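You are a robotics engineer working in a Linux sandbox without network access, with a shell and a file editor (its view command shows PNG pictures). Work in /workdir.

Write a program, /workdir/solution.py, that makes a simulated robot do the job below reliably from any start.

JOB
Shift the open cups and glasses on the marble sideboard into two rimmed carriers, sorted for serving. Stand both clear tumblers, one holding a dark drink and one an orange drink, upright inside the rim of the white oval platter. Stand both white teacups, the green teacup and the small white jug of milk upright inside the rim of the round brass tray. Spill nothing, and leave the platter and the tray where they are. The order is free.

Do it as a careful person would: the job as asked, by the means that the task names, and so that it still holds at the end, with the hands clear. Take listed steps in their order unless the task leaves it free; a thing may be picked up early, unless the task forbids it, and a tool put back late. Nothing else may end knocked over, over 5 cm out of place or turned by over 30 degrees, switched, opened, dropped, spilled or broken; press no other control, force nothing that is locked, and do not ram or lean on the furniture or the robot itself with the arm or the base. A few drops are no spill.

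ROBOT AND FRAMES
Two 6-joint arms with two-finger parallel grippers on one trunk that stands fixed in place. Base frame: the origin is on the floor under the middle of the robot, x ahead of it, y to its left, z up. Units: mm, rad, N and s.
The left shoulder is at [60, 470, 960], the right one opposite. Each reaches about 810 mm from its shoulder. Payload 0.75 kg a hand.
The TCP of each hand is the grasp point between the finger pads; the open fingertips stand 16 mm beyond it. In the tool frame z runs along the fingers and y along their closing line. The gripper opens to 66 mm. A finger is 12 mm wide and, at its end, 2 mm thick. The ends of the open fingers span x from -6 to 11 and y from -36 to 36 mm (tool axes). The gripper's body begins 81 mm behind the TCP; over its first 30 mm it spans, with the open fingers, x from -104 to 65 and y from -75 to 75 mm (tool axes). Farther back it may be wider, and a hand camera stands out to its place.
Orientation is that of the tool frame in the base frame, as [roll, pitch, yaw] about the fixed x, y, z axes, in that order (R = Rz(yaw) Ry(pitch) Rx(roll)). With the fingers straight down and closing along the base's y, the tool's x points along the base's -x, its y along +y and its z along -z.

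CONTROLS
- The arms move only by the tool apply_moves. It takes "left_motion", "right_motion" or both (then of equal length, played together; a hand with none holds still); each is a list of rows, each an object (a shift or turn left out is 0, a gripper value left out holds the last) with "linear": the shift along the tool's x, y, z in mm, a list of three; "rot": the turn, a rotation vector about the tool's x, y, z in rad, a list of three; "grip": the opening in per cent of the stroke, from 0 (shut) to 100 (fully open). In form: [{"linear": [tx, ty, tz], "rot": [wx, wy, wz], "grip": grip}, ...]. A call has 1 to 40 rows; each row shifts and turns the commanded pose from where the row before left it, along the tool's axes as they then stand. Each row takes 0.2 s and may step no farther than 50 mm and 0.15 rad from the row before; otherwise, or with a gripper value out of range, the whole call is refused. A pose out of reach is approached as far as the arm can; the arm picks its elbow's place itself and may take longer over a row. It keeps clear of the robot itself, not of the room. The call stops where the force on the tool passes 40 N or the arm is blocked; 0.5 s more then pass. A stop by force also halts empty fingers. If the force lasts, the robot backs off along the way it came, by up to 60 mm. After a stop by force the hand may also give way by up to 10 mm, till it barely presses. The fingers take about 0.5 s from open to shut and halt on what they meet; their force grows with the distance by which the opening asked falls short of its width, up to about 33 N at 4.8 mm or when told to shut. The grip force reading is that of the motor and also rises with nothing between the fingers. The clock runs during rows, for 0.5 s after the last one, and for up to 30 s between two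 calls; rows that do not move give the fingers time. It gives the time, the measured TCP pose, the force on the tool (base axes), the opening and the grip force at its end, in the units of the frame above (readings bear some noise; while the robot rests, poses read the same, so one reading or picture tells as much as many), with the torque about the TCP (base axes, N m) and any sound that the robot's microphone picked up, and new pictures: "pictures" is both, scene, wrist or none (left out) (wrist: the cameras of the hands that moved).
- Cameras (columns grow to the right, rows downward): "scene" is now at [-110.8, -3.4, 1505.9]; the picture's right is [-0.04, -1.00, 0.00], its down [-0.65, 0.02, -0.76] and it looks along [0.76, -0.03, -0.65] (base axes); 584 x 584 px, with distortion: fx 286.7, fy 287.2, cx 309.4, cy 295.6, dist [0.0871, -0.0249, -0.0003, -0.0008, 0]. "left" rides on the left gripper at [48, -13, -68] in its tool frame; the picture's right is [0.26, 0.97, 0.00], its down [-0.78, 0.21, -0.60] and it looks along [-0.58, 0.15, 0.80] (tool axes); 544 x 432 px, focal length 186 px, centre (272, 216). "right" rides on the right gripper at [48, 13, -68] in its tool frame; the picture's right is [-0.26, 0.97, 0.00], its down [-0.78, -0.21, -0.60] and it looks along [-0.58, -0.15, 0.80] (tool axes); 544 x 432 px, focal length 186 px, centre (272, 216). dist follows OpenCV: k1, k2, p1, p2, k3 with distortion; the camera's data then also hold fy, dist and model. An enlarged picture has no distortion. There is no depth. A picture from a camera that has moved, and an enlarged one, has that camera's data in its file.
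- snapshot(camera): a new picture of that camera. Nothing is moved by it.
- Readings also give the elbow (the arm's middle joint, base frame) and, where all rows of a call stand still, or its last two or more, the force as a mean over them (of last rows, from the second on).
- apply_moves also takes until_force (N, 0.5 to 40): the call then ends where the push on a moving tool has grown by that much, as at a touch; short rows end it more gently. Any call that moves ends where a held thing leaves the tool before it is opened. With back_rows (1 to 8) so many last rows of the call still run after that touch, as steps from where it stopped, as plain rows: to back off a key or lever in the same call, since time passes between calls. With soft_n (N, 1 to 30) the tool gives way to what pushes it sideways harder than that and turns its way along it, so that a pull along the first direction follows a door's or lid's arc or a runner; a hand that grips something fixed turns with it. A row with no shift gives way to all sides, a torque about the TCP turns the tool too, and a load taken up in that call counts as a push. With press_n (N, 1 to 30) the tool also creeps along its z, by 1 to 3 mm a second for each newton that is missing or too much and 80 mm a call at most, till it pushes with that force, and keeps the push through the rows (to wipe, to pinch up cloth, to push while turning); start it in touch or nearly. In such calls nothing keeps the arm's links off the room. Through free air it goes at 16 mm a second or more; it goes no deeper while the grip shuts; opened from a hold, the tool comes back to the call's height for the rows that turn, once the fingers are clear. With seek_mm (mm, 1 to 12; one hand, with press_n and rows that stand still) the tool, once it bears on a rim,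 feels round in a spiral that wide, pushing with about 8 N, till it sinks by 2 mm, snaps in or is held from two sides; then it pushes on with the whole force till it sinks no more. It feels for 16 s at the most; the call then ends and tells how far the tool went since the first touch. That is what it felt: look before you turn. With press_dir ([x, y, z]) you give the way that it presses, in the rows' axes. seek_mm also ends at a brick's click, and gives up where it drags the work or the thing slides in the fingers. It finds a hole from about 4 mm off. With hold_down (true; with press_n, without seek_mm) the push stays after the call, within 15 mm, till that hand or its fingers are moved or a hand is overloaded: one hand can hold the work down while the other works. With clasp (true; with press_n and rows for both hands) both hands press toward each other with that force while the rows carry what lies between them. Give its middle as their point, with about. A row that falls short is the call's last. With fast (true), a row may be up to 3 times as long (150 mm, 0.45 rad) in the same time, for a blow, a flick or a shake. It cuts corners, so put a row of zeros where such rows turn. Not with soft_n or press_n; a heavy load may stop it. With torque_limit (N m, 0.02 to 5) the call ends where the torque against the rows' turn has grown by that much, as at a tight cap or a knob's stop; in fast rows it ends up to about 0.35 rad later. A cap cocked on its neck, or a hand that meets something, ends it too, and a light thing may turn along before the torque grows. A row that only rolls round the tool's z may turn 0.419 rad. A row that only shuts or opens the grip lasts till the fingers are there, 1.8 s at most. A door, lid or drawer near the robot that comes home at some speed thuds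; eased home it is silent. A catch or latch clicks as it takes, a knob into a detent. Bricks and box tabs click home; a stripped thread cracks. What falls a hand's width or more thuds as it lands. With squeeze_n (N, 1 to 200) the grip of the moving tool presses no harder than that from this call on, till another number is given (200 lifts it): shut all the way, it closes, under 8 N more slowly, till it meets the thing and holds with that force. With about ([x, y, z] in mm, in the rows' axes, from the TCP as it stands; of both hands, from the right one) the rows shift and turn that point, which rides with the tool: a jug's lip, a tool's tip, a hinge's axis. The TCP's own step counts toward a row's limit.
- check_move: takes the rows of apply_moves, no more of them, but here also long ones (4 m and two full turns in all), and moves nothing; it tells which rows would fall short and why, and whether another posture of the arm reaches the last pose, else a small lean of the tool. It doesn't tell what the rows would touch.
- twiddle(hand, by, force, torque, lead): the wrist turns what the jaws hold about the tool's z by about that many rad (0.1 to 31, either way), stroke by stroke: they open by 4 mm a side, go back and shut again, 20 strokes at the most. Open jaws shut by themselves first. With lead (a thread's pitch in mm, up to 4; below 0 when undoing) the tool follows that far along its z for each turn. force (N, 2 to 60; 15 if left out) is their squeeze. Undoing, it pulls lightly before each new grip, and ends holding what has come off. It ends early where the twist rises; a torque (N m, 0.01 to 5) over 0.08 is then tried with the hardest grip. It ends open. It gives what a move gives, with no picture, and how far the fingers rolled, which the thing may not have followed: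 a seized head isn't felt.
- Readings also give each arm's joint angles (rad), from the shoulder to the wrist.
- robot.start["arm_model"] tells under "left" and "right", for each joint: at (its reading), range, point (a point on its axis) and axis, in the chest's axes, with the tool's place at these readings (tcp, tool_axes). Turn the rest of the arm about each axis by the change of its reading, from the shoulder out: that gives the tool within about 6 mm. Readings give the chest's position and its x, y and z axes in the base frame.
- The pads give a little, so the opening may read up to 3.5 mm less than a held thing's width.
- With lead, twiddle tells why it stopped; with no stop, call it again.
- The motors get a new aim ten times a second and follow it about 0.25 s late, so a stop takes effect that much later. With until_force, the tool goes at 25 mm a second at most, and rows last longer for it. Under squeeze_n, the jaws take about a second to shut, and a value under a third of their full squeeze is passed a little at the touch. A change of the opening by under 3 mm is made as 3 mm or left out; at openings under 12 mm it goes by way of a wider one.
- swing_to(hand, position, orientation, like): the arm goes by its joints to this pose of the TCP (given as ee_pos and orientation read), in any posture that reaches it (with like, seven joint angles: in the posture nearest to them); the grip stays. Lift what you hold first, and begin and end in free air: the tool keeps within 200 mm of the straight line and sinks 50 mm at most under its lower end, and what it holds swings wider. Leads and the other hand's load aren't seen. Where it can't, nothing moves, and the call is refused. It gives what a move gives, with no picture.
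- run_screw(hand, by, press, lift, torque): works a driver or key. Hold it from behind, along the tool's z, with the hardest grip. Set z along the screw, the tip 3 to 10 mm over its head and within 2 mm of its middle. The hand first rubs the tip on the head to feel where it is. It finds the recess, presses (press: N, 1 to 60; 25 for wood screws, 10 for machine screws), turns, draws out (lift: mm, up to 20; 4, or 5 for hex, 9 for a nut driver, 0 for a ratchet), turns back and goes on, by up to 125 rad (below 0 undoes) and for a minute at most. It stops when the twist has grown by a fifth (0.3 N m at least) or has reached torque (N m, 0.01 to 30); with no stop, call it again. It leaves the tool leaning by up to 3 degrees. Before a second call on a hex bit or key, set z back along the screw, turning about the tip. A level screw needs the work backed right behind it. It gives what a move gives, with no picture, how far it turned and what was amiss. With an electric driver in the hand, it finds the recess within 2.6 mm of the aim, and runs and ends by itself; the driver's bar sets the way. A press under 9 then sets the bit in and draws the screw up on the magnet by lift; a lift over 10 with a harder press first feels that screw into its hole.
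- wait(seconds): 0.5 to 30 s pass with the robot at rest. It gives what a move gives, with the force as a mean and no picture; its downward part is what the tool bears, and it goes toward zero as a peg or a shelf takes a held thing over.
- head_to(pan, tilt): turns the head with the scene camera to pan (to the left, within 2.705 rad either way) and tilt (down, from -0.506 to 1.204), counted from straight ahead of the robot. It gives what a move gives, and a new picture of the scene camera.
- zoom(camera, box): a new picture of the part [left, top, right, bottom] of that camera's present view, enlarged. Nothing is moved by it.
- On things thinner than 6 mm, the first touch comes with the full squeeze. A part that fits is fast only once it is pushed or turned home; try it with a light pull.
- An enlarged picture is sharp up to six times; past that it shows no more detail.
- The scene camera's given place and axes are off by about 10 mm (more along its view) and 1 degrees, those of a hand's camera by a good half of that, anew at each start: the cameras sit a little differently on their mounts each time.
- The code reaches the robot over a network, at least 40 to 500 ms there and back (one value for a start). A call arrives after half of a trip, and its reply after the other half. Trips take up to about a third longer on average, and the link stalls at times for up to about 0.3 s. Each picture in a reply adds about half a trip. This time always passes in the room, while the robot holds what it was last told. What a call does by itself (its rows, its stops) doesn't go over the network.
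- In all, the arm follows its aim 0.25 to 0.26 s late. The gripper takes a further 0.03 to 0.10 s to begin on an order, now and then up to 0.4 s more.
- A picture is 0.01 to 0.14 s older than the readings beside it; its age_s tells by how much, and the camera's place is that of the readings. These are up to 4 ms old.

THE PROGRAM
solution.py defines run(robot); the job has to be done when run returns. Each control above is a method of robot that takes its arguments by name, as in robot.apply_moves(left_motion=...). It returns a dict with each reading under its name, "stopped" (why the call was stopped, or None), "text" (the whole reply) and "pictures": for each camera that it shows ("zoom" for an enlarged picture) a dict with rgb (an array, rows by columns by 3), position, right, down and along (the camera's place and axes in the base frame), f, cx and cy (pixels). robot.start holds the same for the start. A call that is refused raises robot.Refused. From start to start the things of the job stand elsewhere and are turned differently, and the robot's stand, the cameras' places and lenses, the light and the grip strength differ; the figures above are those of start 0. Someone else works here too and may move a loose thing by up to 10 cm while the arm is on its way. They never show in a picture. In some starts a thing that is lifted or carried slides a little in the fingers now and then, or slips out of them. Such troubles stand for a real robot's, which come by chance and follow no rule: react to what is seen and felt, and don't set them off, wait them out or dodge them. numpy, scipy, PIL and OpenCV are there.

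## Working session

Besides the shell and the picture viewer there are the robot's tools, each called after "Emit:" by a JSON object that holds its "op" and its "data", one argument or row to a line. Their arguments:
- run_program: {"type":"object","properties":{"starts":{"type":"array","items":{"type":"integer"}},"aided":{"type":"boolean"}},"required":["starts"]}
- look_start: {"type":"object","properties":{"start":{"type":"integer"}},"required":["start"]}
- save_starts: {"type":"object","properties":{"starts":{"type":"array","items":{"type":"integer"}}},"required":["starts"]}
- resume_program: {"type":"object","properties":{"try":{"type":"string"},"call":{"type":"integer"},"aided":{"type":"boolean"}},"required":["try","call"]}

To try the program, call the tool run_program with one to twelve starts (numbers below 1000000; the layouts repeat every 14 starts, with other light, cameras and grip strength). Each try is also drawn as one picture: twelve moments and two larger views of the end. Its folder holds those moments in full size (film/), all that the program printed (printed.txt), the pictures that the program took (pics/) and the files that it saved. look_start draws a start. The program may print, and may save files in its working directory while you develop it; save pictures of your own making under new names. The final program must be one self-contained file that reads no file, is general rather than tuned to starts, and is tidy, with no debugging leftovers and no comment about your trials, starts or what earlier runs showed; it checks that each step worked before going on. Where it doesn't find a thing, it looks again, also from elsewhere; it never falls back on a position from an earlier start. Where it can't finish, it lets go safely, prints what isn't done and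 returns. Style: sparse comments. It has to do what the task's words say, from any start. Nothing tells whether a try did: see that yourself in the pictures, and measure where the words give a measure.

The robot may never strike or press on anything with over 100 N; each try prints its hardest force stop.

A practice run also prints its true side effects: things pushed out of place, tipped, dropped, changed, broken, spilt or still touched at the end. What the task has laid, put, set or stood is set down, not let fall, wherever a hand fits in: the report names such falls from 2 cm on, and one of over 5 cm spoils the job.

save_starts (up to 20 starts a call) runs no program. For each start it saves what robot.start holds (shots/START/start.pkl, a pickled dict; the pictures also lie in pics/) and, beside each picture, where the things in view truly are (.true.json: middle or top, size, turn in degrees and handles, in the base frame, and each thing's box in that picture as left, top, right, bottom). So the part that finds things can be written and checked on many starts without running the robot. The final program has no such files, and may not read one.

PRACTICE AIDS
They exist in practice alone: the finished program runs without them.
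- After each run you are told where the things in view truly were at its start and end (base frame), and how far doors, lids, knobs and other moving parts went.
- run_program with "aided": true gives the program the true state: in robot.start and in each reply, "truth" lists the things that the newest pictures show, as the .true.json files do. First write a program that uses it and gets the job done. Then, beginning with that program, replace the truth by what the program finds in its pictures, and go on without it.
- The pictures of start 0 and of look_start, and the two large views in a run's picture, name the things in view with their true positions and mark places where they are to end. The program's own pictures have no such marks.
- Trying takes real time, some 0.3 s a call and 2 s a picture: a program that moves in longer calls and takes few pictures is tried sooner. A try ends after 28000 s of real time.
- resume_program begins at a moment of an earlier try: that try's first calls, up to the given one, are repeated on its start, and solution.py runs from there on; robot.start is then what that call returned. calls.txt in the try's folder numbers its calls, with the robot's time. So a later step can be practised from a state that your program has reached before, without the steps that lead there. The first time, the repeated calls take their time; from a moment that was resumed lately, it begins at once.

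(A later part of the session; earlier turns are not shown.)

```bash
cd /workdir && cat src/a_head.py src/b_vision.py
```

```text
"""Shift two tumblers onto the platter, and three teacups and the milk jug onto the brass tray.

All vessels are wider than the gripper, so each is pinched by its wall at the rim and carried low.
One that stands under an urn is first fetched out. Edge models of the vessels and carriers are
fitted to pictures: the head camera maps the sideboard anew before each shift and guides the
setting down, the hand camera guides the grasp and shows how the vessel hangs.
"""
from copy import copy
from itertools import pairwise, permutations, product

import cv2
import numpy as np
from scipy.interpolate import CubicSpline, PchipInterpolator
from scipy.ndimage import distance_transform_edt, map_coordinates, maximum_filter
from scipy.optimize import least_squares
from scipy.sparse import coo_matrix
from scipy.sparse.csgraph import dijkstra
from scipy.spatial.transform import Rotation

TOP = 930.0
STROKE = 66.0
ROUNDS = 20
UP = np.array([0.0, 0.0, 1.0])
DEG = np.pi / 180
HEADINGS = np.arange(0, 360, 5) * DEG


def unit(v):
    return v / np.maximum(np.linalg.norm(v, axis=-1, keepdims=True), 1e-9)


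def turn(rotvec):
    return Rotation.from_rotvec(rotvec).as_matrix()


def rotvec(R):
    return Rotation.from_matrix(R).as_rotvec()


def about(axis, angle):
    """Rotation matrices about a coordinate axis, for one angle or an array of them."""
    c, s = np.cos(angle), np.sin(angle)
    R = np.zeros(np.shape(angle) + (3, 3))
    i, j = (axis + 1) % 3, (axis + 2) % 3
    R[..., axis, axis] = 1
    R[..., i, i] = R[..., j, j] = c
    R[..., j, i], R[..., i, j] = s, -s
    return R


def wrap(angle):
    return (angle + np.pi) % (2 * np.pi) - np.pi


def heading(R):
    return np.arctan2(R[1, 0], R[0, 0])


def bearing(v):
    return np.arctan2(v[..., 1], v[..., 0])


def polar(r, angle, z=0.0):
    return np.stack(np.broadcast_arrays(r * np.cos(angle), r * np.sin(angle), z), -1)


# ---------------------------------------------------------------- shapes

def distance_field(inside):
    body = inside(*np.mgrid[0:330.0, -30:600.0])
    return (distance_transform_edt(~body) - distance_transform_edt(body)).astype(np.float32)


def look_up(field, r, z):
    return field[r.clip(0, len(field) - 1).astype(int), (z + 30.5).clip(0, field.shape[1] - 1).astype(int)]


def joined(parts):
    return tuple(np.concatenate(v) for v in zip(*parts))


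class Solid:
    """A body turned about z, given by (height, radius) pairs from its foot up."""

    berth, span = 14.0, 180.0

    def __init__(self, name, wall):
        z, r = np.array(wall, float).T
        self.name, self.wall = name, PchipInterpolator(z, r)
        self.height, self.radius, self.foot = z[-1], r.max(), r[0]
        self.field = distance_field(lambda r, z: (z <= self.height) & (r <= self.wall(z.clip(0, self.height))))

    def distance(self, P):
        return look_up(self.field, np.hypot(P[..., 0], P[..., 1]), P[..., 2])

    def depth(self, P, eye):
        """How deep each sight line from the eye through P runs into the body, and where along it."""
        z = np.linspace(0, self.height, 40)
        t = (z - P[:, 2:]) / (eye[2] - P[:, 2:] + 1e-6)
        xy = P[:, None, :2] + t[..., None] * (eye[:2] - P[:, None, :2])
        return self.wall(z) - np.hypot(xy[..., 0], xy[..., 1]), t


class Vessel(Solid):
    """It has a rounded lip, perhaps a spout towards -x and a handle towards +x."""

    berth, span = 8.0, 80.0

    def __init__(self, name, wall, lip, pinch, spout=(0, 0), handle=None, inner=()):
        super().__init__(name, wall)
        self.spout, self.inner, self.handle = spout, inner, None
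        self.lip_r, self.lip_z, self.lip_half = lip
        self.pinch_depth, self.pinch_lean = pinch
        z, a = np.linspace(0, self.height, 5)[:, None], np.arange(12) * np.pi / 6
        self.skin = polar(self.wall(z), a, z).reshape(-1, 3)
        if handle:
            knots, self.handle_half = handle
            u, z = np.array(knots, float).T
            self.handle = CubicSpline(np.linspace(0, 1, len(u)), np.c_[u, 0 * u, z])
            self.loop = self.handle(np.linspace(0.2, 0.8, 4))
            self.skin = np.r_[self.skin, self.loop + [self.handle_half, 0, 0]]

    def distance(self, P):
        body = super().distance(P)
        if self.handle is None:
            return body
        return np.minimum(body, np.linalg.norm(P[..., None, :] - self.loop, axis=-1).min(-1) - self.handle_half - 2)

    def lip(self, a):
        bulge = np.exp(-(wrap(a - np.pi) / 0.5) ** 2)
        return polar(self.lip_r + self.spout[0] * bulge, a, self.lip_z + self.spout[1] * bulge)

    def hidden(self, P, eye, margin):
        depth, t = self.depth(P, eye)
        return ((t > 0) & (t < 1) & (depth > margin)).any(1)

    def lip_edges(self, eye):
        a = np.arange(0, 2 * np.pi, 4.5 / self.lip_r)
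        P, T = self.lip(a), unit(self.lip(a + 0.01) - self.lip(a - 0.01))
        n = unit(np.cross(T, P - eye))
        n = np.r_[n, -n]
        keep = n[:, 2] > (-2 if self.inner else -0.3)
        return (np.r_[P, P] + self.lip_half * n)[keep], np.r_[T, T][keep]

    def wall_edges(self, eye):
        facing, far = np.arctan2(eye[1], eye[0]), np.hypot(eye[0], eye[1]) + 1e-6
        z = np.arange(1, self.height - (16 if self.spout[0] else 4), 0.1)
        r, slope = self.wall(z), self.wall(z, 1)
        cos = (r + slope * (eye[2] - z)) / far
        z, r, slope, cos = (v[np.abs(cos) < 1] for v in (z, r, slope, cos))
        a = facing + np.linspace(-1.3, 1.3, int(self.foot * 0.7))
        P, T = [polar(self.foot, a, 0.5)], [polar(1, a + np.pi / 2)]
        for side in (-1, 1) if len(z) else ():
            a = facing + side * np.arccos(cos)
            Q = polar(r, a, z)
            along = np.r_[0, np.linalg.norm(np.diff(Q, axis=0), axis=1).cumsum()]
            pick = np.unique(along // 3.5, return_index=True)[1]
            P.append(Q[pick])
            T.append(unit(np.cross(polar(1, a, -slope), Q - eye))[pick])
        P, T = np.concatenate(P), np.concatenate(T)
        keep = ~self.hidden(P, eye, 0.5)
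        return P[keep], T[keep]

    def drink_edges(self, eye):
        r, low, high = self.inner
        facing, cos = np.arctan2(eye[1], eye[0]), min(1, r / np.hypot(eye[0], eye[1]))
        z = np.arange(low, high, 4.0)
        P = np.concatenate([polar(r, facing + side * np.arccos(cos), z) for side in (-1, 1)])
        return P, np.tile(UP, (len(P), 1))

    def handle_edges(self, eye):
        t = np.linspace(0, 1, int(self.handle(0.5)[0] / 3))
        C, T = self.handle(t), unit(self.handle(t, 1))
        n = self.handle_half * unit(np.cross(T, C - eye))
        P, T = np.r_[C + n, C - n], np.r_[T, T]
        keep = ~self.hidden(P, eye, -1) & (np.hypot(P[:, 0], P[:, 1]) > self.wall(P[:, 2]) + 3)
        return P[keep], T[keep]

    def body_edges(self, eye):
        return joined([self.lip_edges(eye), self.wall_edges(eye)] + ([self.drink_edges(eye)] if self.inner else []))

    def edges(self, eye):
        return joined([self.body_edges(eye)] + ([] if self.handle is None else [self.handle_edges(eye)]))


class Carrier:
    """An oval dish; flat is the share of its width that its level floor takes up."""

    berth, span = 0.0, 180.0

    def __init__(self, name, axes, height, floor, flat):
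        self.name, self.axes, self.height, self.floor, self.flat = name, np.array(axes), height, floor, flat
        self.edge_z, r_rim = height - 0.8, min(axes)
        self.field = distance_field(
            lambda r, z: (r <= r_rim + 1) & (z <= np.interp(r, [flat * r_rim, r_rim], [floor, height])))

    def share(self, P):
        return np.linalg.norm(P[..., :2] / self.axes, axis=-1)

    def distance(self, P):
        return look_up(self.field, self.share(P) * self.axes.min(), P[..., 2])

    def edges(self, eye):
        a = np.linspace(0, 2 * np.pi, 160, endpoint=False)
        scale = np.r_[self.axes, 1]
        return polar(1, a, self.edge_z) * scale, unit(polar(1, a + np.pi / 2) * scale)


CUP = Vessel('teacup',
             [(0, 21.7), (4, 21.5), (7, 24.4), (12, 29), (20, 34.7), (30, 39.4), (45, 41.6), (62, 43.3)],
             (41.9, 61, 1.1), (26, 6 * DEG),
             handle=([(43, 48.5), (54.8, 52.9), (63.5, 44), (61.5, 32.3), (49.2, 24), (36.9, 19.5)], 4.4))
JUG = Vessel('milk jug',
             [(0, 26.8), (4, 29), (10, 30.8), (20, 34.1), (32, 37.2), (45, 36.5), (60, 32.9), (75, 30.1),
              (86, 29.4), (99, 30.4)],
             (28.9, 98.2, 1.1), (25, 2 * DEG), spout=(5, 1),
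             handle=([(24, 84.5), (41.6, 87.4), (63, 80.9), (72, 61.9), (63.9, 44.3), (52, 32.8),
                      (36.3, 25.6)], 5.4))
TUMBLER = Vessel('tumbler', [(0, 34.9), (4, 35.2), (92, 39.7)], (38.7, 91.1, 1.2), (33, 3 * DEG),
                 inner=(33.3, 14, 36))
TRAY = Carrier('brass tray', (163.6, 163.6), 25, 3, 0.85)
PLATTER = Carrier('platter', (180.0, 124.2), 27.7, 6, 0.53)
WIDE_URN = Solid('wide urn', [(0, 54), (12, 52), (30, 22), (88, 16), (100, 48), (123, 85), (148, 99), (236, 100),
                              (245, 150), (280, 173), (340, 179), (400, 155), (460, 95), (480, 20)])
TALL_URN = Solid('tall urn', [(0, 53), (14, 51), (30, 22), (85, 15), (97, 45), (120, 76), (145, 86), (246, 88),
                              (255, 115), (290, 138), (350, 146), (420, 137), (480, 98), (510, 20)])
WANTED = {TUMBLER: 2, CUP: 3, JUG: 1}
KILOS = {TUMBLER: 0.36, CUP: 0.21, JUG: 0.33}
CARRIER_OF = {TUMBLER: PLATTER, CUP: TRAY, JUG: TRAY}


# ---------------------------------------------------------------- pictures

class View:
    """An undistorted picture with its camera and a map of its oriented edges."""

    def __init__(self, picture, eye=None, axes=None):
        self.rgb = picture['rgb']
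        self.eye = np.array(picture['position'], float) if eye is None else eye
        self.axes = camera_axes(picture) if axes is None else axes
        self.f, self.centre = picture['f'], np.array([picture['cx'], picture['cy']]) - 0.5
        self.free = np.ones(self.rgb.shape[:2], np.uint8)
        self.log = np.log(self.rgb.astype(np.float32) + 25)
        self.field, self.floor = edge_field(self.log, 1.2)

    def project(self, P):
        d = (P - self.eye) @ self.axes
        return self.centre + self.f * d[..., :2] / np.maximum(d[..., 2:], 1.0)

    def scale(self, p):
        return self.f / max((p - self.eye) @ self.axes[:, 2], 20.0)

    def shows(self, uv):
        return self.sample(self.free, uv, 0) > 0

    @staticmethod
    def sample(image, uv, order=1):
        return map_coordinates(image, [uv[..., 1], uv[..., 0]], order=order)

    def trace(self, P, T):
        """Pixels and edge normals of model edges, and which of them are in sight."""
        uv = self.project(P)
        t = unit(self.project(P + 0.1 * T) - uv)
        return uv, np.stack([-t[..., 1], t[..., 0]], -1), self.shows(uv)

    def profile(self, uv, normal, offsets):
        """Edge energy across each model edge, less the energy along it."""
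        at = uv[:, None] + offsets[:, None] * normal[:, None]
        cos2, sin2 = normal[:, :1] ** 2 - normal[:, 1:] ** 2, 2 * normal[:, :1] * normal[:, 1:]
        a, b, total = (self.sample(channel, at) for channel in self.field)
        return (4 * (a * cos2 + b * sin2) - 3 * total).clip(0)

    def nearest_edges(self, uv, normal, reach):
        offsets = np.arange(-reach - 1, reach + 1.01, 0.5)
        e = self.profile(uv, normal, offsets)
        before, here, after = e[:, :-2], e[:, 1:-1], e[:, 2:]
        strength = here / (here + self.floor) * ((here >= before) & (here > after))
        rank = strength * here ** 0.1 * np.exp(-(offsets[1:-1] / reach) ** 2)
        i, j = np.arange(len(uv)), rank.argmax(1)
        bend = np.maximum(2 * here - before - after, 1e-12)[i, j]
        shift = np.clip(0.25 * (after - before)[i, j] / bend, -0.25, 0.25)
        return offsets[1:-1][j] + shift, strength[i, j]

    def support(self, P, T, slack=1.5):
        """Edge evidence, from 0 to 1, at each model edge point that is in sight."""
        uv, normal, seen = self.trace(P, T)
        offset, strength = self.nearest_edges(uv[seen], normal[seen], 2 * slack)
        return strength * np.exp(-(offset / slack) ** 4 / 2)

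    def block(self, middles, radii):
        for p, r in zip(middles, radii):
            pixel = tuple(int(v) for v in self.project(p).clip(-9999, 9999))
            cv2.circle(self.free, pixel, int(r * self.scale(p)), 0, -1)

    def colour(self, P):
        uv = self.project(P)
        uv = uv[self.shows(uv)]
        return np.stack([self.sample(self.rgb[..., k], uv, 0) for k in range(3)], -1).astype(float)

    def from_above(self, image, z, low, high, step):
        """The picture laid on a level plane: rows along x, columns along y."""
        x, y = np.meshgrid(np.arange(low[0], high[0], step), np.arange(low[1], high[1], step), indexing='ij')
        uv = self.project(np.stack([x, y, np.full_like(x, z)], -1)).astype(np.float32)
        return cv2.remap(image, uv[..., 0], uv[..., 1], cv2.INTER_LINEAR, borderMode=cv2.BORDER_REPLICATE), uv


def camera_axes(picture):
    return Rotation.from_matrix(np.array([picture[k] for k in ('right', 'down', 'along')]).T).as_matrix()


def edge_field(image, sigma):
    image = cv2.GaussianBlur(image, (0, 0), sigma)
    gx, gy = cv2.Sobel(image, cv2.CV_32F, 1, 0) / 8, cv2.Sobel(image, cv2.CV_32F, 0, 1) / 8
    xx, yy, xy = (gx * gx).mean(2), (gy * gy).mean(2), (gx * gy).mean(2)
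    return (xx - yy, 2 * xy, xx + yy), float(np.clip(4 * np.percentile(xx + yy, 35), 8e-6, 1e-4))


def ring_places(view, axes, z, low, high, scales, count, yaws=(0.0,)):
    """The likeliest places of a level ring of known size, as (score, middle, yaw)."""
    step, pad = max(axes) / 100 + 0.9, max(scales) * max(axes) + 8
    low, high = np.array(low[:2]) - pad, np.array(high[:2]) + pad
    blur = max(0.45 * step * view.scale(np.r_[(low + high) / 2, z]), 0.5)
    flat, uv = view.from_above(cv2.GaussianBlur(view.log, (0, 0), blur), z, low, high, step)
    (a, b, total), floor = edge_field(flat, 0.7)
    weight = view.shows(uv) / (total + 2 * floor)
    a, b = (cv2.GaussianBlur((v * weight).astype(np.float32), (0, 0), 0.9) for v in (a, b))
    half, t = int(pad / step), np.linspace(0, 2 * np.pi, 720, endpoint=False)
    tries = [(s, yaw) for s in scales for yaw in yaws]
    maps = []
    for s, yaw in tries:
        cell = np.round(polar(s, t) * np.r_[axes, 0] @ about(2, yaw).T / step).astype(int) + half
        normal = np.arctan2(np.sin(t) * axes[0], np.cos(t) * axes[1]) + yaw
        score = 0
        for field, value in ((a, -np.cos(2 * normal)), (b, np.sin(2 * normal))):
            kernel = np.zeros((2 * half + 1,) * 2, np.float32)
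            np.add.at(kernel, (cell[:, 0], cell[:, 1]), value / len(t))
            score = score + cv2.filter2D(field, -1, kernel)
        maps.append(score[half:-half, half:-half])
    best, which = np.max(maps, 0), np.argmax(maps, 0)
    peaks = np.argwhere(best == maximum_filter(best, int(10 / step) * 2 + 1))
    places = []
    for i, j in sorted(peaks, key=lambda ij: -best[tuple(ij)])[:count]:
        s, yaw = tries[which[i, j]]
        on_plane = np.r_[low + step * (np.array([i, j]) + half), z]
        places.append((float(best[i, j]), view.eye + (on_plane - view.eye) / s, yaw))
    return places


def placed_edges(view, edges, p, R):
    P, T = edges(R.T @ (view.eye - p))
    return P @ R.T + p, T @ R.T


def fit_pose(view, edges, p, R, spread, reaches, pivot=0.0, upright=None):
    """Draw model edges onto the picture's edges. spread: how far each of six freedoms may stray."""
    stiff = 1 / np.asarray(spread, float) ** 2
    start, start_R = p + pivot * R[:, 2], R if upright is None else upright
    for reach in reaches:
        middle = p + pivot * R[:, 2]
        reach = max(reach * view.scale(middle), 1.5)
        P, T = placed_edges(view, edges, p, R)
        uv, normal, seen = view.trace(P, T)
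        if seen.sum() < 12:
            break
        P, uv, normal = P[seen], uv[seen], normal[seen]
        offset, strength = view.nearest_edges(uv, normal, reach)
        g = np.stack([((view.project(P + 0.01 * e) - uv) * normal).sum(1) / 0.01 for e in np.eye(3)], 1)
        J = np.c_[g, np.cross(P - middle, g)]
        strayed = np.r_[middle - start, rotvec(R @ start_R.T)]
        step = np.zeros(6)
        for _ in range(4):
            w = strength / (1 + ((offset - J @ step) / (0.4 * reach)) ** 2) ** 2 / (0.7 * reach) ** 2
            step = np.linalg.solve(J.T @ (J * w[:, None]) + np.diag(stiff), J.T @ (w * offset) - stiff * strayed)
        R = turn(step[3:]) @ R
        p = middle + step[:3] - pivot * R[:, 2]
    return p, R


def handle_votes(view, shape, p, R):
    """For each heading, how well the picture bears out a handle (and spout) there; 0 where it is hidden."""
    votes = []
    for yaw in HEADINGS:
        Q = R @ about(2, yaw - heading(R))
        slack = max(1.5, 1.8 * view.scale(p + Q @ shape.loop[1]))
        vote = (view.support(*placed_edges(view, shape.handle_edges, p, Q), slack) - 0.3).sum()
        if shape.spout[0]:
            slack = max(1.5, 1.2 * view.scale(p))
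            vote += 0.5 * view.support(*placed_edges(view, shape.lip_edges, p, Q), slack).sum()
        votes.append(vote)
    return np.array(votes)
```

```bash
cd /workdir && cat src/c_arm.py src/d_hand.py
```

```text
# ---------------------------------------------------------------- arms

FINGER_BALLS = [(2, 1.5, 11, 6), (1.5, 4.5, 0, 8.5), (0, 8, -14, 12), (0, 12, -30, 16), (12, 15, -52, 18),
                (-12, 15, -52, 18), (0, 14, -70, 22)]
HAND_BALLS = ([(x, y, -90, 19) for x in (-14, 14) for y in (-60, -30, 0, 30, 60)]
              + [(0, 0, -120, 34), (0, 0, -160, 33), (0, 0, -200, 38), (55, 0, -76, 24), (-48, 0, -130, 20),
                 (-83, 0, -119, 31)])


class Trouble(Exception):
    """A step did not go as planned."""


def hand_axes(yaw, tilt):
    """Fingers down and leaning by tilt towards yaw, closing level."""
    return about(2, yaw) @ about(1, np.pi - tilt)


def eased(knots, pace):
    """Evenly timed samples along a polyline, with soft ends. pace: the largest step of each column."""
    knots = np.asarray(knots, float)
    steps = np.diff(knots, axis=0) / pace
    time = np.r_[0, np.cumsum(np.linalg.norm(steps, axis=1) + 1e-6)]
    n = int(np.ceil(time[-1]))
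    at = np.r_[0, 0, np.linspace(0, time[-1], n + 1), time[-1], time[-1]]
    path = np.stack([np.interp(at, time, column) for column in knots.T], 1)
    return ((path[:-2] + path[1:-1] + path[2:]) / 3)[1:]


class Arm:
    """One arm, led by poses as they are read. Its aim runs ahead of them by each joint's friction."""

    def __init__(self, robot, side):
        self.robot, self.side, self.sign = robot, side, 1 if side == 'left' else -1
        model = robot.start['arm_model'][side]
        point = np.array(model['point'])
        self.shoulder = point[1] + robot.start['chest position']
        self.upper, self.fore, self.hand = (np.linalg.norm(b - a) for a, b in (
            (point[1], point[3]), (point[3], point[5]), (point[5], np.array(model['tcp']))))
        self.trim, self.load, self.offset = np.zeros((2, 6)), 0.0, np.zeros(3)
        self.read(robot.start)
        self.aim = self.p, self.R

    def read(self, reply):
        self.reply = reply
        self.p = np.array(reply[self.side + '_ee_pos'], float)
        self.R = Rotation.from_euler('xyz', reply[self.side + '_orientation']).as_matrix()
        self.opening = reply[self.side + '_opening']

    def anchor(self):
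        """Make the commanded pose known by setting it to the present one."""
        self.aim = self.p, self.R
        try:
            self.read(self.robot.swing_to(hand=self.side, position=self.p.tolist(),
                                          orientation=list(self.reply[self.side + '_orientation']),
                                          like=list(self.reply[self.side + '_joint angles'])))
        except self.robot.Refused:
            pass

    def joints(self, p, R):
        x, y, z = np.moveaxis(p - self.hand * R[..., 2] - self.shoulder, -1, 0)
        cos = (x * x + y * y + z * z - self.upper ** 2 - self.fore ** 2) / (2 * self.upper * self.fore)
        waist, bend = np.arctan2(y, x), np.arccos(np.clip(cos, -1, 1))
        lift = (np.arctan2(np.hypot(x, y), z)
                - np.arctan2(self.fore * np.sin(bend), self.upper + self.fore * np.cos(bend)))
        W = about(1, -lift - bend) @ about(2, -waist) @ R
        return np.stack([waist, lift, bend, np.arctan2(W[..., 1, 2], W[..., 0, 2]),
                         np.arccos(np.clip(W[..., 2, 2], -1, 1)), np.arctan2(W[..., 2, 1], -W[..., 2, 0])], -1)

    def elbow(self, q):
        return self.shoulder + polar(self.upper * np.sin(q[..., 1]), q[..., 0], self.upper * np.cos(q[..., 1]))

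    def pose(self, q):
        F = about(2, q[..., 0]) @ about(1, q[..., 1] + q[..., 2])
        R = F @ about(2, q[..., 3]) @ about(1, q[..., 4]) @ about(2, q[..., 5])
        return self.elbow(q) + self.fore * F[..., 2] + self.hand * R[..., 2], R

    @staticmethod
    def leeway(q):
        """How far the joints are, in rad, from a straight arm, a straight wrist and their stops."""
        return np.min([q[..., 2] - 0.3, 2.6 - q[..., 2], q[..., 4] - 0.35, 2.15 - q[..., 4],
                       2.0 - np.abs(q[..., 3]), 2.7 - np.abs(q[..., 5])], 0)

    def balls(self, p, R, opening):
        """Middles and radii of balls that cover fingers, hand and forearm; the finger balls come first."""
        fingers = [(x, side * (opening / 2 + y), z, r) for side in (-1, 1) for x, y, z, r in FINGER_BALLS]
        hand = np.array(fingers + HAND_BALLS)
        wrist, elbow = p - self.hand * R[..., 2], self.elbow(self.joints(p, R))
        forearm = wrist[..., None, :] + np.array([[0.15], [0.35], [0.6], [0.85]]) * (elbow - wrist)[..., None, :]
        middles = p[..., None, :] + hand[:, :3] @ np.swapaxes(R, -1, -2)
        return np.concatenate([middles, forearm], -2), np.r_[hand[:, 3], 42, 40, 30, 32]

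    def lags(self, q):
        """How far each joint rests from its aim after turning up (first row) or down (second row)."""
        p, R = self.pose(q)
        lever = np.linalg.norm((p - 110 * R[:, 2] - self.shoulder)[:2]) / 1000
        lags = np.array([[-0.17, -0.4 + 1.1 * lever, -0.15, -0.22, -0.25, -0.25],
                         [0.17, 0.05 + 4.7 * lever, 1.0, 0.22, 0.4, 0.25]])
        sag = self.load * np.array([0, 3.6 * lever, 0.3, 0, 0.9, 0])
        return (lags + sag) * DEG + self.trim

    def follow(self, P, R, learn=True, **options):
        goals = self.joints(P, R)
        q = self.joints(self.p, self.R)
        lag, way, aims = q - self.joints(*self.aim), np.zeros(6), []
        for goal in goals:
            share = 1 - np.exp(-np.abs(goal - q) / (0.25 * DEG))
            lag = lag + share * (np.where(goal > q, *self.lags(goal)) - lag)
            way += share * (np.sign(goal - q) - way)
            q = goal
            aims.append(self.pose(goal - lag))
        rows = []
        for p, Q in aims:
            shift, twist = p - self.aim[0], rotvec(self.aim[1].T @ Q)
            n = int(max(np.linalg.norm(shift) / 49, np.linalg.norm(twist) / 0.148)) + 1
            for k in range(n):
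                axes = self.aim[1] @ turn(twist * k / n)
                rows.append({'linear': (shift @ axes / n).tolist(), 'rot': (twist / n).tolist()})
            self.aim = p, Q
        self.send(rows, **options)
        note('follow', self.side, self.load, 'miss', self.p - P[-1], 'q', goals[-1] / DEG, 'dq*10', 10 * (self.joints(self.p, self.R) - q) / DEG, 'way', way, 'F', self.reply[self.side + '_force'], self.reply['clock'])  #dbg
        if learn:
            now = self.joints(self.p, self.R)
            for j in np.flatnonzero(np.abs(way) > 0.75):
                k = int(way[j] < 0)
                self.trim[k, j] = np.clip(self.trim[k, j] + 0.5 * (now - q)[j], -DEG, DEG)

    def send(self, rows, grip=None):
        if grip is not None:
            rows[0]['grip'] = float(np.clip(100 * grip / STROKE, 0, 100))
        for k in range(0, len(rows), 40):
            try:
                self.read(self.robot.apply_moves(**{self.side + '_motion': rows[k:k + 40]}))
                why = self.reply['stopped']
            except self.robot.Refused as refusal:
                why = str(refusal)
            if why:
                self.anchor()
                raise Trouble(f'the {self.side} arm was stopped: {why}')

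    def move(self, p, R, speed=20.0, **options):
        """A straight move; speed in mm a row."""
        path = eased([np.r_[self.p, 0, 0, 0], np.r_[p, rotvec(R @ self.R.T)]], speed * np.r_[1, 1, 1, [0.004] * 3])
        self.follow(path[:, :3], turn(path[:, 3:]) @ self.R, **options)

    def settle(self, p, R, speed=12.0, within=2.0, **options):
        self.move(p, R, speed, **options)
        for _ in range(3):
            if np.linalg.norm(self.p - p) < within:
                break
            self.move(p, R, speed)

    def tucked(self, waist):
        """The joint angles of the arm drawn in, clear above the cups and short of the flowers."""
        return self.joints(np.r_[self.shoulder[:2], 0] + polar(200, waist, TOP + 200), hand_axes(waist, 25 * DEG))

    def sweep(self, knots):
        return self.pose(eased(knots, [0.1, 0.08, 0.1, 0.12, 0.12, 0.14]))

    def tour(self, knots, **options):
        self.follow(*self.sweep([self.joints(self.p, self.R), *knots]), **options)

    def park(self, **options):
        self.tour([self.tucked(self.joints(self.p, self.R)[0]), self.tucked(self.sign * 60 * DEG)], **options)

    def nudge(self, shift):
        self.aim = self.aim[0] + shift, self.aim[1]
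        self.send([{'linear': (shift @ self.aim[1]).tolist()}])

    def grip(self, width):
        self.send([{}], grip=width)


# ---------------------------------------------------------------- hand cameras

def finger_outline(opening, side):
    """The three straight edges that outline a fingertip in the hand camera: start, way and length."""
    y = side * opening / 2
    return ((np.array([7.0, y + side * 2.3, 16.2]), np.array([0.2, side * 0.44, -1]), 25),
            (np.array([7.0, y, 16.2]), np.array([-1.0, 0, 0]), 9.6),
            (np.array([-2.6, y, 16.2]), np.array([-0.35, side * 0.1, -1]), 45))


class HandCamera:
    """Finds its own place on the hand from the open fingertips, and masks the fingers."""

    def __init__(self, arm):
        self.arm, picture = arm, arm.robot.start['pictures'][arm.side]
        self.given = arm.R.T @ (np.array(picture['position']) - arm.p)
        self.eye, self.axes = self.given, arm.R.T @ camera_axes(picture)
        self.backdrop, self.samples = picture['rgb'].mean(2), 0

    def calibrate(self, picture):
        self.backdrop = np.maximum(self.backdrop, picture['rgb'].mean(2))
        self.samples += 1
        grey, view = cv2.GaussianBlur(self.backdrop, (0, 0), 0.7), View(picture, self.given, self.axes)
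        P, T = [], []
        for side in (-1, 1):
            for (start, way, length), sense in zip(finger_outline(STROKE, side), (1, -1, -1)):
                P.append(start + np.outer(np.linspace(1.2, length - 1, 12), way))
                T.append(np.tile(side * sense * way, (12, 1)))
        P, T, shift = np.concatenate(P), np.concatenate(T), np.zeros(3)
        for step, n, gap, most in ((1.2, 12, 1.5, 50), (0.25, 8, 0.8, 150)):
            shifts = shift + step * np.mgrid[-n:n + 1, -n:n + 1, -n:n + 1].reshape(3, -1).T
            uv, normal, _ = view.trace(P + shifts[:, None], T)
            contrast = view.sample(grey, uv - gap * normal) - view.sample(grey, uv + gap * normal)
            shift = shifts[np.minimum(contrast, most).mean(1).argmax()]
        self.eye = self.given - shift

    def view(self, picture):
        arm = self.arm
        view = View(picture, arm.p + arm.R @ self.eye, arm.R @ self.axes)
        for side in (-1, 1):
            (a, a_way, _), _, (b, b_way, _) = finger_outline(arm.opening, side)
            uv = view.project(arm.p + np.array([a + 30 * a_way, a, b, b + 30 * b_way]) @ arm.R.T)
            uv[[0, 3]] = uv[[1, 2]] + 3000 * unit(uv[[0, 3]] - uv[[1, 2]])
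            cv2.fillPoly(view.free, [uv.round().astype(np.int32)], 0)
        view.free = cv2.erode(view.free, np.ones((9, 9), np.uint8))
        return view

    def look(self):
        picture = self.arm.robot.snapshot(camera=self.arm.side)['pictures'][self.arm.side]
        if self.arm.opening > STROKE - 1 and self.samples < 2:
            self.calibrate(picture)
        return self.view(picture)

    def scout(self, shapes, known):
        """Swing the hand over the sideboard: (shape, place) for each likely vessel besides the known ones."""
        arm, hints = self.arm, []
        for waist in arm.sign * np.array([35, 10, -15, -40]) * DEG:
            arm.tour([arm.tucked(waist)], grip=STROKE)
            view = self.look()
            view.block([v.p + arm.offset + v.shape.height / 2 * UP for v in known], [45] * len(known))
            for shape in shapes:
                score, p, _ = search(view, shape, np.r_[arm.shoulder[:2], TOP] + polar(420, waist), np.eye(3), 150)
                note('scout', arm.side, waist / DEG, shape.name, score, p - arm.offset)  #dbg
                if score > 0.55:
                    hints.append((shape, np.r_[(p - arm.offset)[:2], TOP]))
        arm.park()
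        return hints


def evidence(view, shape, p, R):
    """The edge evidence along the lip and along the wall of a vessel."""
    slack = max(1.5, 0.9 * view.scale(p + shape.lip_z * R[:, 2]))
    return [view.support(*placed_edges(view, edges, p, R), slack) for edges in (shape.lip_edges, shape.wall_edges)]


def borne_out(votes):
    return votes.sum() / max(len(votes), 12)


def scored(view, shape, p, R):
    """A pose with its score from 0 to 1. Where the wall is out of sight, the lip counts alone."""
    lip, wall = evidence(view, shape, p, R)
    return (1 - 0.35 * min(len(wall) / 12, 1)) * borne_out(lip) + 0.35 * borne_out(wall), p, R


def best_fit(view, shape, guesses, shift, tilt, upright=None):
    """The best of the fits that start from the guessed poses: score, p, R."""
    spread = [shift] * 3 + [tilt, tilt, 1e-3 if shape.handle is None else 0.1]
    fits = (fit_pose(view, shape.edges, p, R, spread, (6, 4, 3, 2, 1.5, 1), shape.lip_z, upright) for p, R in guesses)
    return max((scored(view, shape, *fit) for fit in fits), key=lambda fit: fit[0])


def search(view, shape, p, R, span):
    """The best fit of a vessel within span of a guess, allowing for a leaning hand: score, p, R."""
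    lip, guesses = p + shape.lip_z * R[:, 2], []
    for tilt in [np.zeros(3), *polar(4.5 * DEG, np.arange(6) * np.pi / 3)]:
        Q, leant = turn(tilt) @ R, copy(view)
        leant.eye, leant.axes = Q.T @ (view.eye - lip), Q.T @ view.axes
        scales = np.linalg.norm(leant.eye) / (np.linalg.norm(leant.eye) + np.arange(-24, 25, 8))
        for _, place, _ in ring_places(leant, (shape.lip_r,) * 2, 0, (-span, -span), (span, span), scales, 2):
            guesses.append((lip + Q @ (place - shape.lip_z * UP), Q))
    _, p, Q = best_fit(view, shape, guesses, 20, 4 * DEG, R)
    ray = unit(p + shape.lip_z * UP - view.eye)
    return best_fit(view, shape, [(p + far * ray, Q) for far in (0, -12, 12, -24, 24)], 20, 4 * DEG, R)


def around(p, R):
    return [(p + shift, R) for shift in (0, *5 * np.eye(3), *-5 * np.eye(3))]


def slides(arm, p, R):
    """Poses that a vessel at p, R may have taken by swinging, drooping and sinking in the fingers."""
    outward = unit(np.cross(UP, p - arm.p))
    for swing, droop, sink in product((0, -7, 7, -14, 14), (0, 8), (0, 7, 14)):
        Q = turn(droop * DEG * outward) @ turn(swing * DEG * arm.R[:, 1])
        yield arm.p + Q @ (p - arm.p) - sink * UP, Q @ R
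```

```bash
cd /workdir && cat src/f_plan.py src/z_debug.py; ls runs | tail -30
```

```text
# ---------------------------------------------------------------- planning

NARROW = 32.0
LIFTS = np.array([15.0, 27.0, 39.0, 51.0, 82.0, 118.0])
RESERVED = Vessel('free place', [(0, 41), (99, 41)], (41, 99, 1), (0, 0))


def clearance(things, P, radii=0.0):
    """The least room that balls, listed along the last axis but one, leave to the things."""
    room = np.full(P.shape[:-1], 120.0)
    for thing in things:
        near = np.abs(P[..., :2] - thing.p[:2]).max(-1) < thing.shape.span + 90
        room[near] = np.minimum(room[near], thing.distance(P[near]) - thing.berth)
    return (room - radii).min(-1)


def crowding(room):
    return np.where(room > 0, 8 * np.exp(-room.clip(0) / 7), np.inf)


def strain(arm, p, R):
    """The cost of a posture. A stretched arm is dear, as it reads its own friction as a large force."""
    q = arm.joints(p + arm.offset, R)
    leeway = arm.leeway(q)
    cost = 2 * np.exp(-leeway.clip(0) / 0.12) + 2 * np.exp((0.64 - q[..., 2]) / 0.12) + 0.3 * q[..., 3] ** 2
    return np.where(leeway > 0, cost, np.inf)


def hand_cost(arm, things, p, R, opening):
    return strain(arm, p, R) + crowding(clearance(things, *arm.balls(p, R, opening)))


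def applied(R, v):
    return (R @ v[..., None])[..., 0]


def pinches(shape, tilts):
    """Tool poses, in a vessel's frame, that pinch its wall at the rim, with their depths and costs.

    A slanting finger that spans much of the curved wall twists the vessel, so it goes less deep.
    With a tilt below 0 the hand is rolled over, its camera on top.
    """
    phi, side, tilt = np.reshape(np.meshgrid(range(0, 360, 10), (-90, 90), tilts), (3, -1)) * DEG
    G = turn(polar(shape.pinch_lean, phi + np.pi / 2)) @ hand_axes(phi + side, tilt)
    slant = np.where(tilt > 0, tilt, 8 * DEG - tilt)
    depth = np.clip(0.38 * shape.lip_r / np.tan(slant), np.where(tilt > 0, 18, 0.37 * shape.lip_r), shape.pinch_depth)
    half = depth / 2
    pad = np.stack(np.broadcast_arrays(2, 0, 16 - half / np.cos(tilt)), -1)
    g = polar(shape.wall(shape.height - half) - 1.3, phi, shape.height - half) - applied(G, pad)
    g += polar(7.0 * (tilt < 0), phi + side + np.pi)
    cost = np.zeros_like(phi)
    if shape.handle is not None:
        cost += np.exp((55 * DEG - np.abs(wrap(phi))) / (8 * DEG))
    if shape.spout[0]:
        cost += np.exp((np.abs(wrap(phi)) - 130 * DEG) / (8 * DEG))
    slanted = (KILOS[shape] * (slant - 28 * DEG) / (3.2 * DEG)) ** 2
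    return [values[cost < 6] for values in (g, G, depth, cost + slanted)]


def stations(depth, p, R):
    """The places of the tool at a pinch, just above the rim, and drawn back to look."""
    above, rolled_over = p + np.multiply.outer(depth + 10, UP), R[..., 2:, 0] > 0
    return p, above, above - R[..., 2] * np.where(rolled_over, (100, 100, 12), 45)


def way_in(arm, p, R):
    """Joint angles that lead from the tucked arm to a pose near the vessels."""
    gate = p - polar(50, bearing(p - arm.shoulder))
    gate[2] = max(gate[2], TOP + 150)
    q = arm.joints(gate, R)
    return [arm.tucked(q[0]), q, arm.joints(p, R)]


def station_cost(arm, things, depth, p, R, openings):
    places = stations(depth, p, R)
    return sum(hand_cost(arm, things, place, R, opening) for place, opening in zip(places, openings)) / 2


def pinch_options(arm, others, vessel, tilts, failed):
    """The pinches of a vessel, costed for where it stands and for the spots where earlier ones failed."""
    g, G, depth, cost = pinches(vessel.shape, tilts)
    p, R = vessel.p + g @ vessel.R.T, vessel.R @ G
    cost += station_cost(arm, others, depth, p, R, (NARROW, NARROW, STROKE))
    cost += sum(4.0 * (np.linalg.norm(p - spot, axis=1) < 20) for spot in failed)
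    middles, radii = arm.balls(p, R, NARROW)
    fingers = 2 * len(FINGER_BALLS)
    cost += crowding(clearance([vessel], middles[:, fingers:], radii[fingers:] - 12)) / 2
    return g, G, depth, cost


def transit_cost(arm, others, depth, p, R):
    return hand_cost(arm, others, *arm.sweep(way_in(arm, stations(depth, p, R)[2], R)), STROKE).max() / 2


def front_limit(things):
    """The least x at which a vessel is sure to be over the marble: the tray's rim reaches farther out."""
    return min(thing.p[0] for thing in things if thing.shape is TRAY) - 0.78 * TRAY.axes[0]


def covered(arm, eye, P, p, R):
    """The share of the points P that the hand hides from the eye."""
    middles, radii = arm.balls(p, R, 0.0)
    way = unit(eye - P)[..., :, None, :]
    to = middles[..., None, :, :] - P[..., :, None, :]
    along = (to * way).sum(-1).clip(0)
    return ((to * to).sum(-1) - along ** 2 < radii ** 2).any(-1).mean(-1)


def carry_route(arm, things, shape, g, G, start, goal):
    """A low way for the held vessel between two (place, heading) pairs: cost, places, headings."""
    (a, yaw_a), (b, yaw_b), step = start, goal, 14.0
    low, high = np.minimum(a, b) - 140, np.maximum(a, b) + 120
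    low[0] = min(a[0], b[0], front_limit(things)) - step / 2
    x, y = (a[k] + step * np.arange(np.ceil((low[k] - a[k]) / step), (high[k] - a[k]) / step) for k in (0, 1))
    nodes = np.stack(np.meshgrid(x, y, TOP + LIFTS, indexing='ij'), -1)
    turn_a = yaw_a - bearing(a - arm.shoulder)
    turn_b = turn_a + wrap(yaw_b - bearing(b - arm.shoulder) - turn_a)

    def headings(P):
        gone, left = (np.linalg.norm((P - end)[..., :2], axis=-1) for end in (a, b))
        return bearing(P - arm.shoulder) + turn_a + (turn_b - turn_a) * gone / (gone + left + 1e-6)

    Q = about(2, headings(nodes))
    skin = nodes[..., None, :] + shape.skin @ np.swapaxes(Q, -1, -2)
    cost = (1 + ((nodes[..., 2] - TOP) / 28) ** 3 + crowding(clearance(things, skin))
            + hand_cost(arm, things, nodes + Q @ g, Q @ G, 4.0)).ravel()
    index, flat = np.arange(cost.size).reshape(nodes.shape[:3]), nodes.reshape(-1, 3)
    padded = np.pad(index, 1, constant_values=-1)
    pairs = np.concatenate([np.c_[index.ravel(), padded[i:, j:, k:][:len(x), :len(y), :len(LIFTS)].ravel()]
                            for i, j, k in np.ndindex(3, 3, 3) if (i, j, k) > (1, 1, 1)])
    i, j = pairs[(pairs[:, 1] >= 0) & np.isfinite(cost[pairs].sum(1))].T
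    lengths = np.linalg.norm(flat[i] - flat[j], axis=1) * (cost[i] + cost[j]) / 2
    first, last = ((np.linalg.norm(flat - end - LIFTS[0] * UP, axis=1) + 22 * np.isinf(cost)).argmin()
                   for end in (a, b))
    total, back = dijkstra(coo_matrix((lengths, (i, j)), (cost.size,) * 2), False, last, True)
    if not np.isfinite(total[first]):
        return np.inf, None, None
    chain = [first]
    while chain[-1] != last:
        chain.append(back[chain[-1]])
    P = np.r_[flat[chain[:1] + chain[1:-1]], [b + LIFTS[0] * UP]]
    for _ in range(2):
        P[1:-1, :2] = (P[:-2, :2] + 2 * P[1:-1, :2] + P[2:, :2]) / 4
    return total[first] / 500 + 1.5 * cost[chain].max(), P, headings(P)


class Plan:
    """How one vessel is pinched (g, G in its own frame), carried and set down."""

    def __init__(self, cost, arm, vessel, g, G, depth, places, headings, fetch=False):
        self.cost, self.arm, self.vessel, self.g, self.G, self.depth = cost, arm, vessel, g, G, depth
        self.places, self.headings, self.fetch = places, headings, fetch


def plan_shift(arm, board, vessel, places, reserved, failed):
    """The cheapest plan that takes a vessel to one of the places, or None."""
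    shape, others = vessel.shape, [thing for thing in board.things if thing is not vessel]
    carrier = board.carriers[CARRIER_OF[shape]]
    g, G, depth, cost = pinch_options(arm, others, vessel, range(12, 55 if shape is CUP else 48, 7), failed)
    p, R = vessel.p + g @ vessel.R.T, vessel.R @ G
    pick, place, swing = np.mgrid[:len(g), :len(places), -60:61:10].reshape(3, -1)
    g, G, goal = g[pick], G[pick], np.array(places)[place]
    yaw = bearing(goal - arm.shoulder) + swing * DEG - bearing(-G[..., 0])
    Q = about(2, yaw)
    twist = wrap(swing * DEG - bearing(-R[pick][..., 0]) + bearing(vessel.p - arm.shoulder))
    cost = cost[pick] + 0.3 * twist ** 2
    best = np.argsort(cost + strain(arm, goal + applied(Q, g) + LIFTS[2] * UP, Q @ G))[:900]
    pick, place, g, G, goal, yaw, Q, cost = (v[best] for v in (pick, place, g, G, goal, yaw, Q, cost))
    set_p, set_R, skin = goal + applied(Q, g), Q @ G, goal[:, None] + shape.skin @ np.swapaxes(Q, 1, 2)
    cost += station_cost(arm, others, depth[pick], set_p, set_R, (NARROW,) * 3)
    for k, spot in enumerate(places):
        neighbours = [t for t in others if t is not carrier]
        neighbours += [Thing(RESERVED, other) for other in reserved if np.linalg.norm(other - spot) > 60]
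        cost[place == k] += crowding(clearance(neighbours, skin[place == k]) + 4) / 2
    cost += np.exp((carrier.shape.share(carrier.local(skin)).max(1) - 0.97) / 0.025)
    cost += 3 * covered(arm, board.head.eye, skin[:, 12:60:3], set_p + LIFTS[0] * UP, set_R) ** 2
    for _ in range(6):
        k = cost.argmin()
        if not np.isfinite(cost[k]):
            break
        ends = (p[pick[k]], R[pick[k]]), (set_p[k], set_R[k])
        transit = sum(transit_cost(arm, others, depth[pick[k]], *end) for end in ends)
        if np.isfinite(transit):
            start = vessel.p, heading(vessel.R)
            length, *route = carry_route(arm, others, shape, g[k], G[k], start, (goal[k], yaw[k]))
            if np.isfinite(length):
                return Plan(cost[k] + transit + length, arm, vessel, g[k], G[k], depth[pick[k]], *route)
        cost[np.linalg.norm(g - g[k], axis=1) < 12] = np.inf
    return None


def plan_fetch(arm, board, vessel, failed):
    """A short straight pull that brings a vessel out from under an urn, or None."""
    urn = copy(min(board.urns, key=lambda urn: vessel.apart(urn.p)))
    if vessel.apart(urn.p) > 200:
        return None
    others = [urn, *(thing for thing in board.things if thing is not vessel and thing.shape is not urn.shape)]
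    urn.berth = 6.0
    g, G, depth, pinch = pinch_options(arm, others, vessel, (-47, -40, -33), failed)
    pulls = polar(np.array([[30.0], [55.0], [80.0]]), np.arange(90, 271, 10) * DEG).reshape(-1, 3)
    ways = vessel.p + 12 * UP + np.linspace(0.2, 1, 5)[:, None] * pulls[:, None]
    skin, gaps = vessel.shape.skin @ vessel.R.T, np.linalg.norm((ways[:, -1] - urn.p)[:, :2], axis=1)
    room = clearance(others, ways[:, :, None] + skin) - min(clearance(others, vessel.p + skin) - 3, 0)
    pull = crowding(room).sum(1) + np.exp((240 - gaps) / 40)
    pull[(ways[:, -1, 0] < front_limit(others)) | (gaps < vessel.apart(urn.p) + 15)] = np.inf
    plans, headings = [], np.full(5, heading(vessel.R))
    for i, j in product(np.argsort(pinch)[:20], np.argsort(pull)[:12]):
        p, R = vessel.p + vessel.R @ g[i], vessel.R @ G[i]
        cost = 20 + pinch[i] + pull[j] + hand_cost(arm, others, ways[j] + p - vessel.p, R, 4.0).max()
        cost += station_cost(arm, others, depth[i], p + pulls[j], R, (NARROW,) * 3)
        if np.isfinite(cost):
            cost += sum(transit_cost(arm, others, depth[i], end, R) for end in (p, p + pulls[j]))
            plans.append(Plan(cost, arm, vessel, g[i], G[i], depth[i], ways[j], headings, fetch=True))
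    return cheapest(plans)


def cheapest(plans):
    return min((plan for plan in plans if np.isfinite(plan.cost)), key=lambda plan: plan.cost, default=None)


def allot_places(carrier, standing, owners):
    """Free places on a carrier, shared out to the arms that are to fill them: (arm, place), far ones first."""
    if carrier.shape is TRAY:
        gap, patterns = 36, [polar(95.0, a + np.arange(4) * np.pi / 2) for a in np.arange(0, 90, 3) * DEG]
    else:
        gap, patterns = 15, [np.array([[-51.0 + x, 0, 0], [51.0 + x, 0, 0]]) for x in range(-8, 9, 4)]
    options = []
    for pattern in patterns:
        spots = carrier.p + pattern @ carrier.R.T + carrier.shape.floor * UP
        for order in permutations(spots, len(owners)):
            cost = 0.1 * np.abs(pattern.mean(0)).sum()
            cost += sum(np.exp((2 * v.shape.radius + gap - v.apart(spot)) / 5) for v in standing for spot in order)
            if carrier.shape is TRAY:
                cost += sum((np.hypot(*(spot - arm.shoulder)[:2]) / 650) ** 8 for arm, spot in zip(owners, order))
            options.append((cost, list(zip(owners, order))))
    shares = min(options, key=lambda option: option[0])[1]
    return sorted(shares, key=lambda share: -np.linalg.norm(share[1] - share[0].shoulder))


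def next_plan(arms, board, failed):
    """The easiest shift that is left. Tall vessels wait, as they would stand in the way of the cups."""
    nearest = {v: min(arms, key=lambda arm: v.apart(arm.shoulder)) for v in board.vessels}
    plans = []
    for shape, carrier in board.carriers.items():
        standing = [v for v in board.vessels + board.unseen if CARRIER_OF[v.shape] is shape and board.served(v)]
        while True:
            due = [v for v in board.vessels if CARRIER_OF[v.shape] is shape and v not in standing]
            shares = allot_places(carrier, standing, [nearest[v] for v in due])
            reserved = [spot for _, spot in shares]
            in_the_way = [v for v in standing if any(v.apart(spot) < 2 * v.shape.radius + 8 for spot in reserved)]
            if not in_the_way:
                break
            standing.remove(in_the_way[0])
        for vessel in due:
            own = [spot for arm, spot in shares if arm is nearest[vessel]]
            plan = (plan_shift(nearest[vessel], board, vessel, own[:1], reserved, failed)
                    or plan_shift(nearest[vessel], board, vessel, reserved, reserved, failed)
                    or plan_fetch(nearest[vessel], board, vessel, failed))
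            if plan:
                plan.cost += {CUP: 0, TUMBLER: 25 * (len(due) == 1), JUG: 60}[vessel.shape] + vessel.p[0] / 100
                plans.append(plan)
    return cheapest(plans)


np.set_printoptions(precision=1, suppress=True, linewidth=250)
_log = open('log.txt', 'w')
def note(*a):
    print(*[('%.2f' % v if isinstance(v, (float, np.floating)) else v) for v in a], file=_log, flush=True)
def truth(shift):
    if 'truth' not in shift.arm.robot.start: return ''
    t = shift.arm.robot.snapshot(camera=shift.arm.side)['truth']
    t = t['things'] if isinstance(t, dict) else t
    t = [x for x in t if x['name'] == shift.shape.name]
    if not t: return ''
    x = min(t, key=lambda x: np.linalg.norm(np.array(x['centre'][:2]) - shift.arm.p[:2]))
    back = {CUP: 13, JUG: 20, TUMBLER: 0}[shift.shape]
    return 'TRUE', (np.array(x['centre']) - polar(back, (x['yaw'] or 0) * DEG) - shift.shape.height / 2 * UP), x['tilt']

import pickle as _pk
_n = [0]
def dump(shift, view):
    a = shift.arm; _n[0] += 1
    _pk.dump(dict(rgb=view.rgb, eye=view.eye, axes=view.axes, f=view.f, c=view.centre, free=np.packbits(view.free), p=a.p, R=a.R, h=shift.h, H=shift.H, G=shift.plan.G, shape=shift.shape.name, opening=a.opening), open('hang%03d.pkl' % _n[0], 'wb'))
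017_start52
017_start53
017_start54
017_start55
017_start56
017_start57
017_start58
017_start59
017_start60
017_start61
017_start62
017_start63
019_start52
019_start54
019_start56
019_start58
019_start60
019_start62
020_start64
020_start65
020_start66
020_start67
020_start68
020_start69
020_start70
020_start71
020_start72
020_start73
020_start74
020_start75
```

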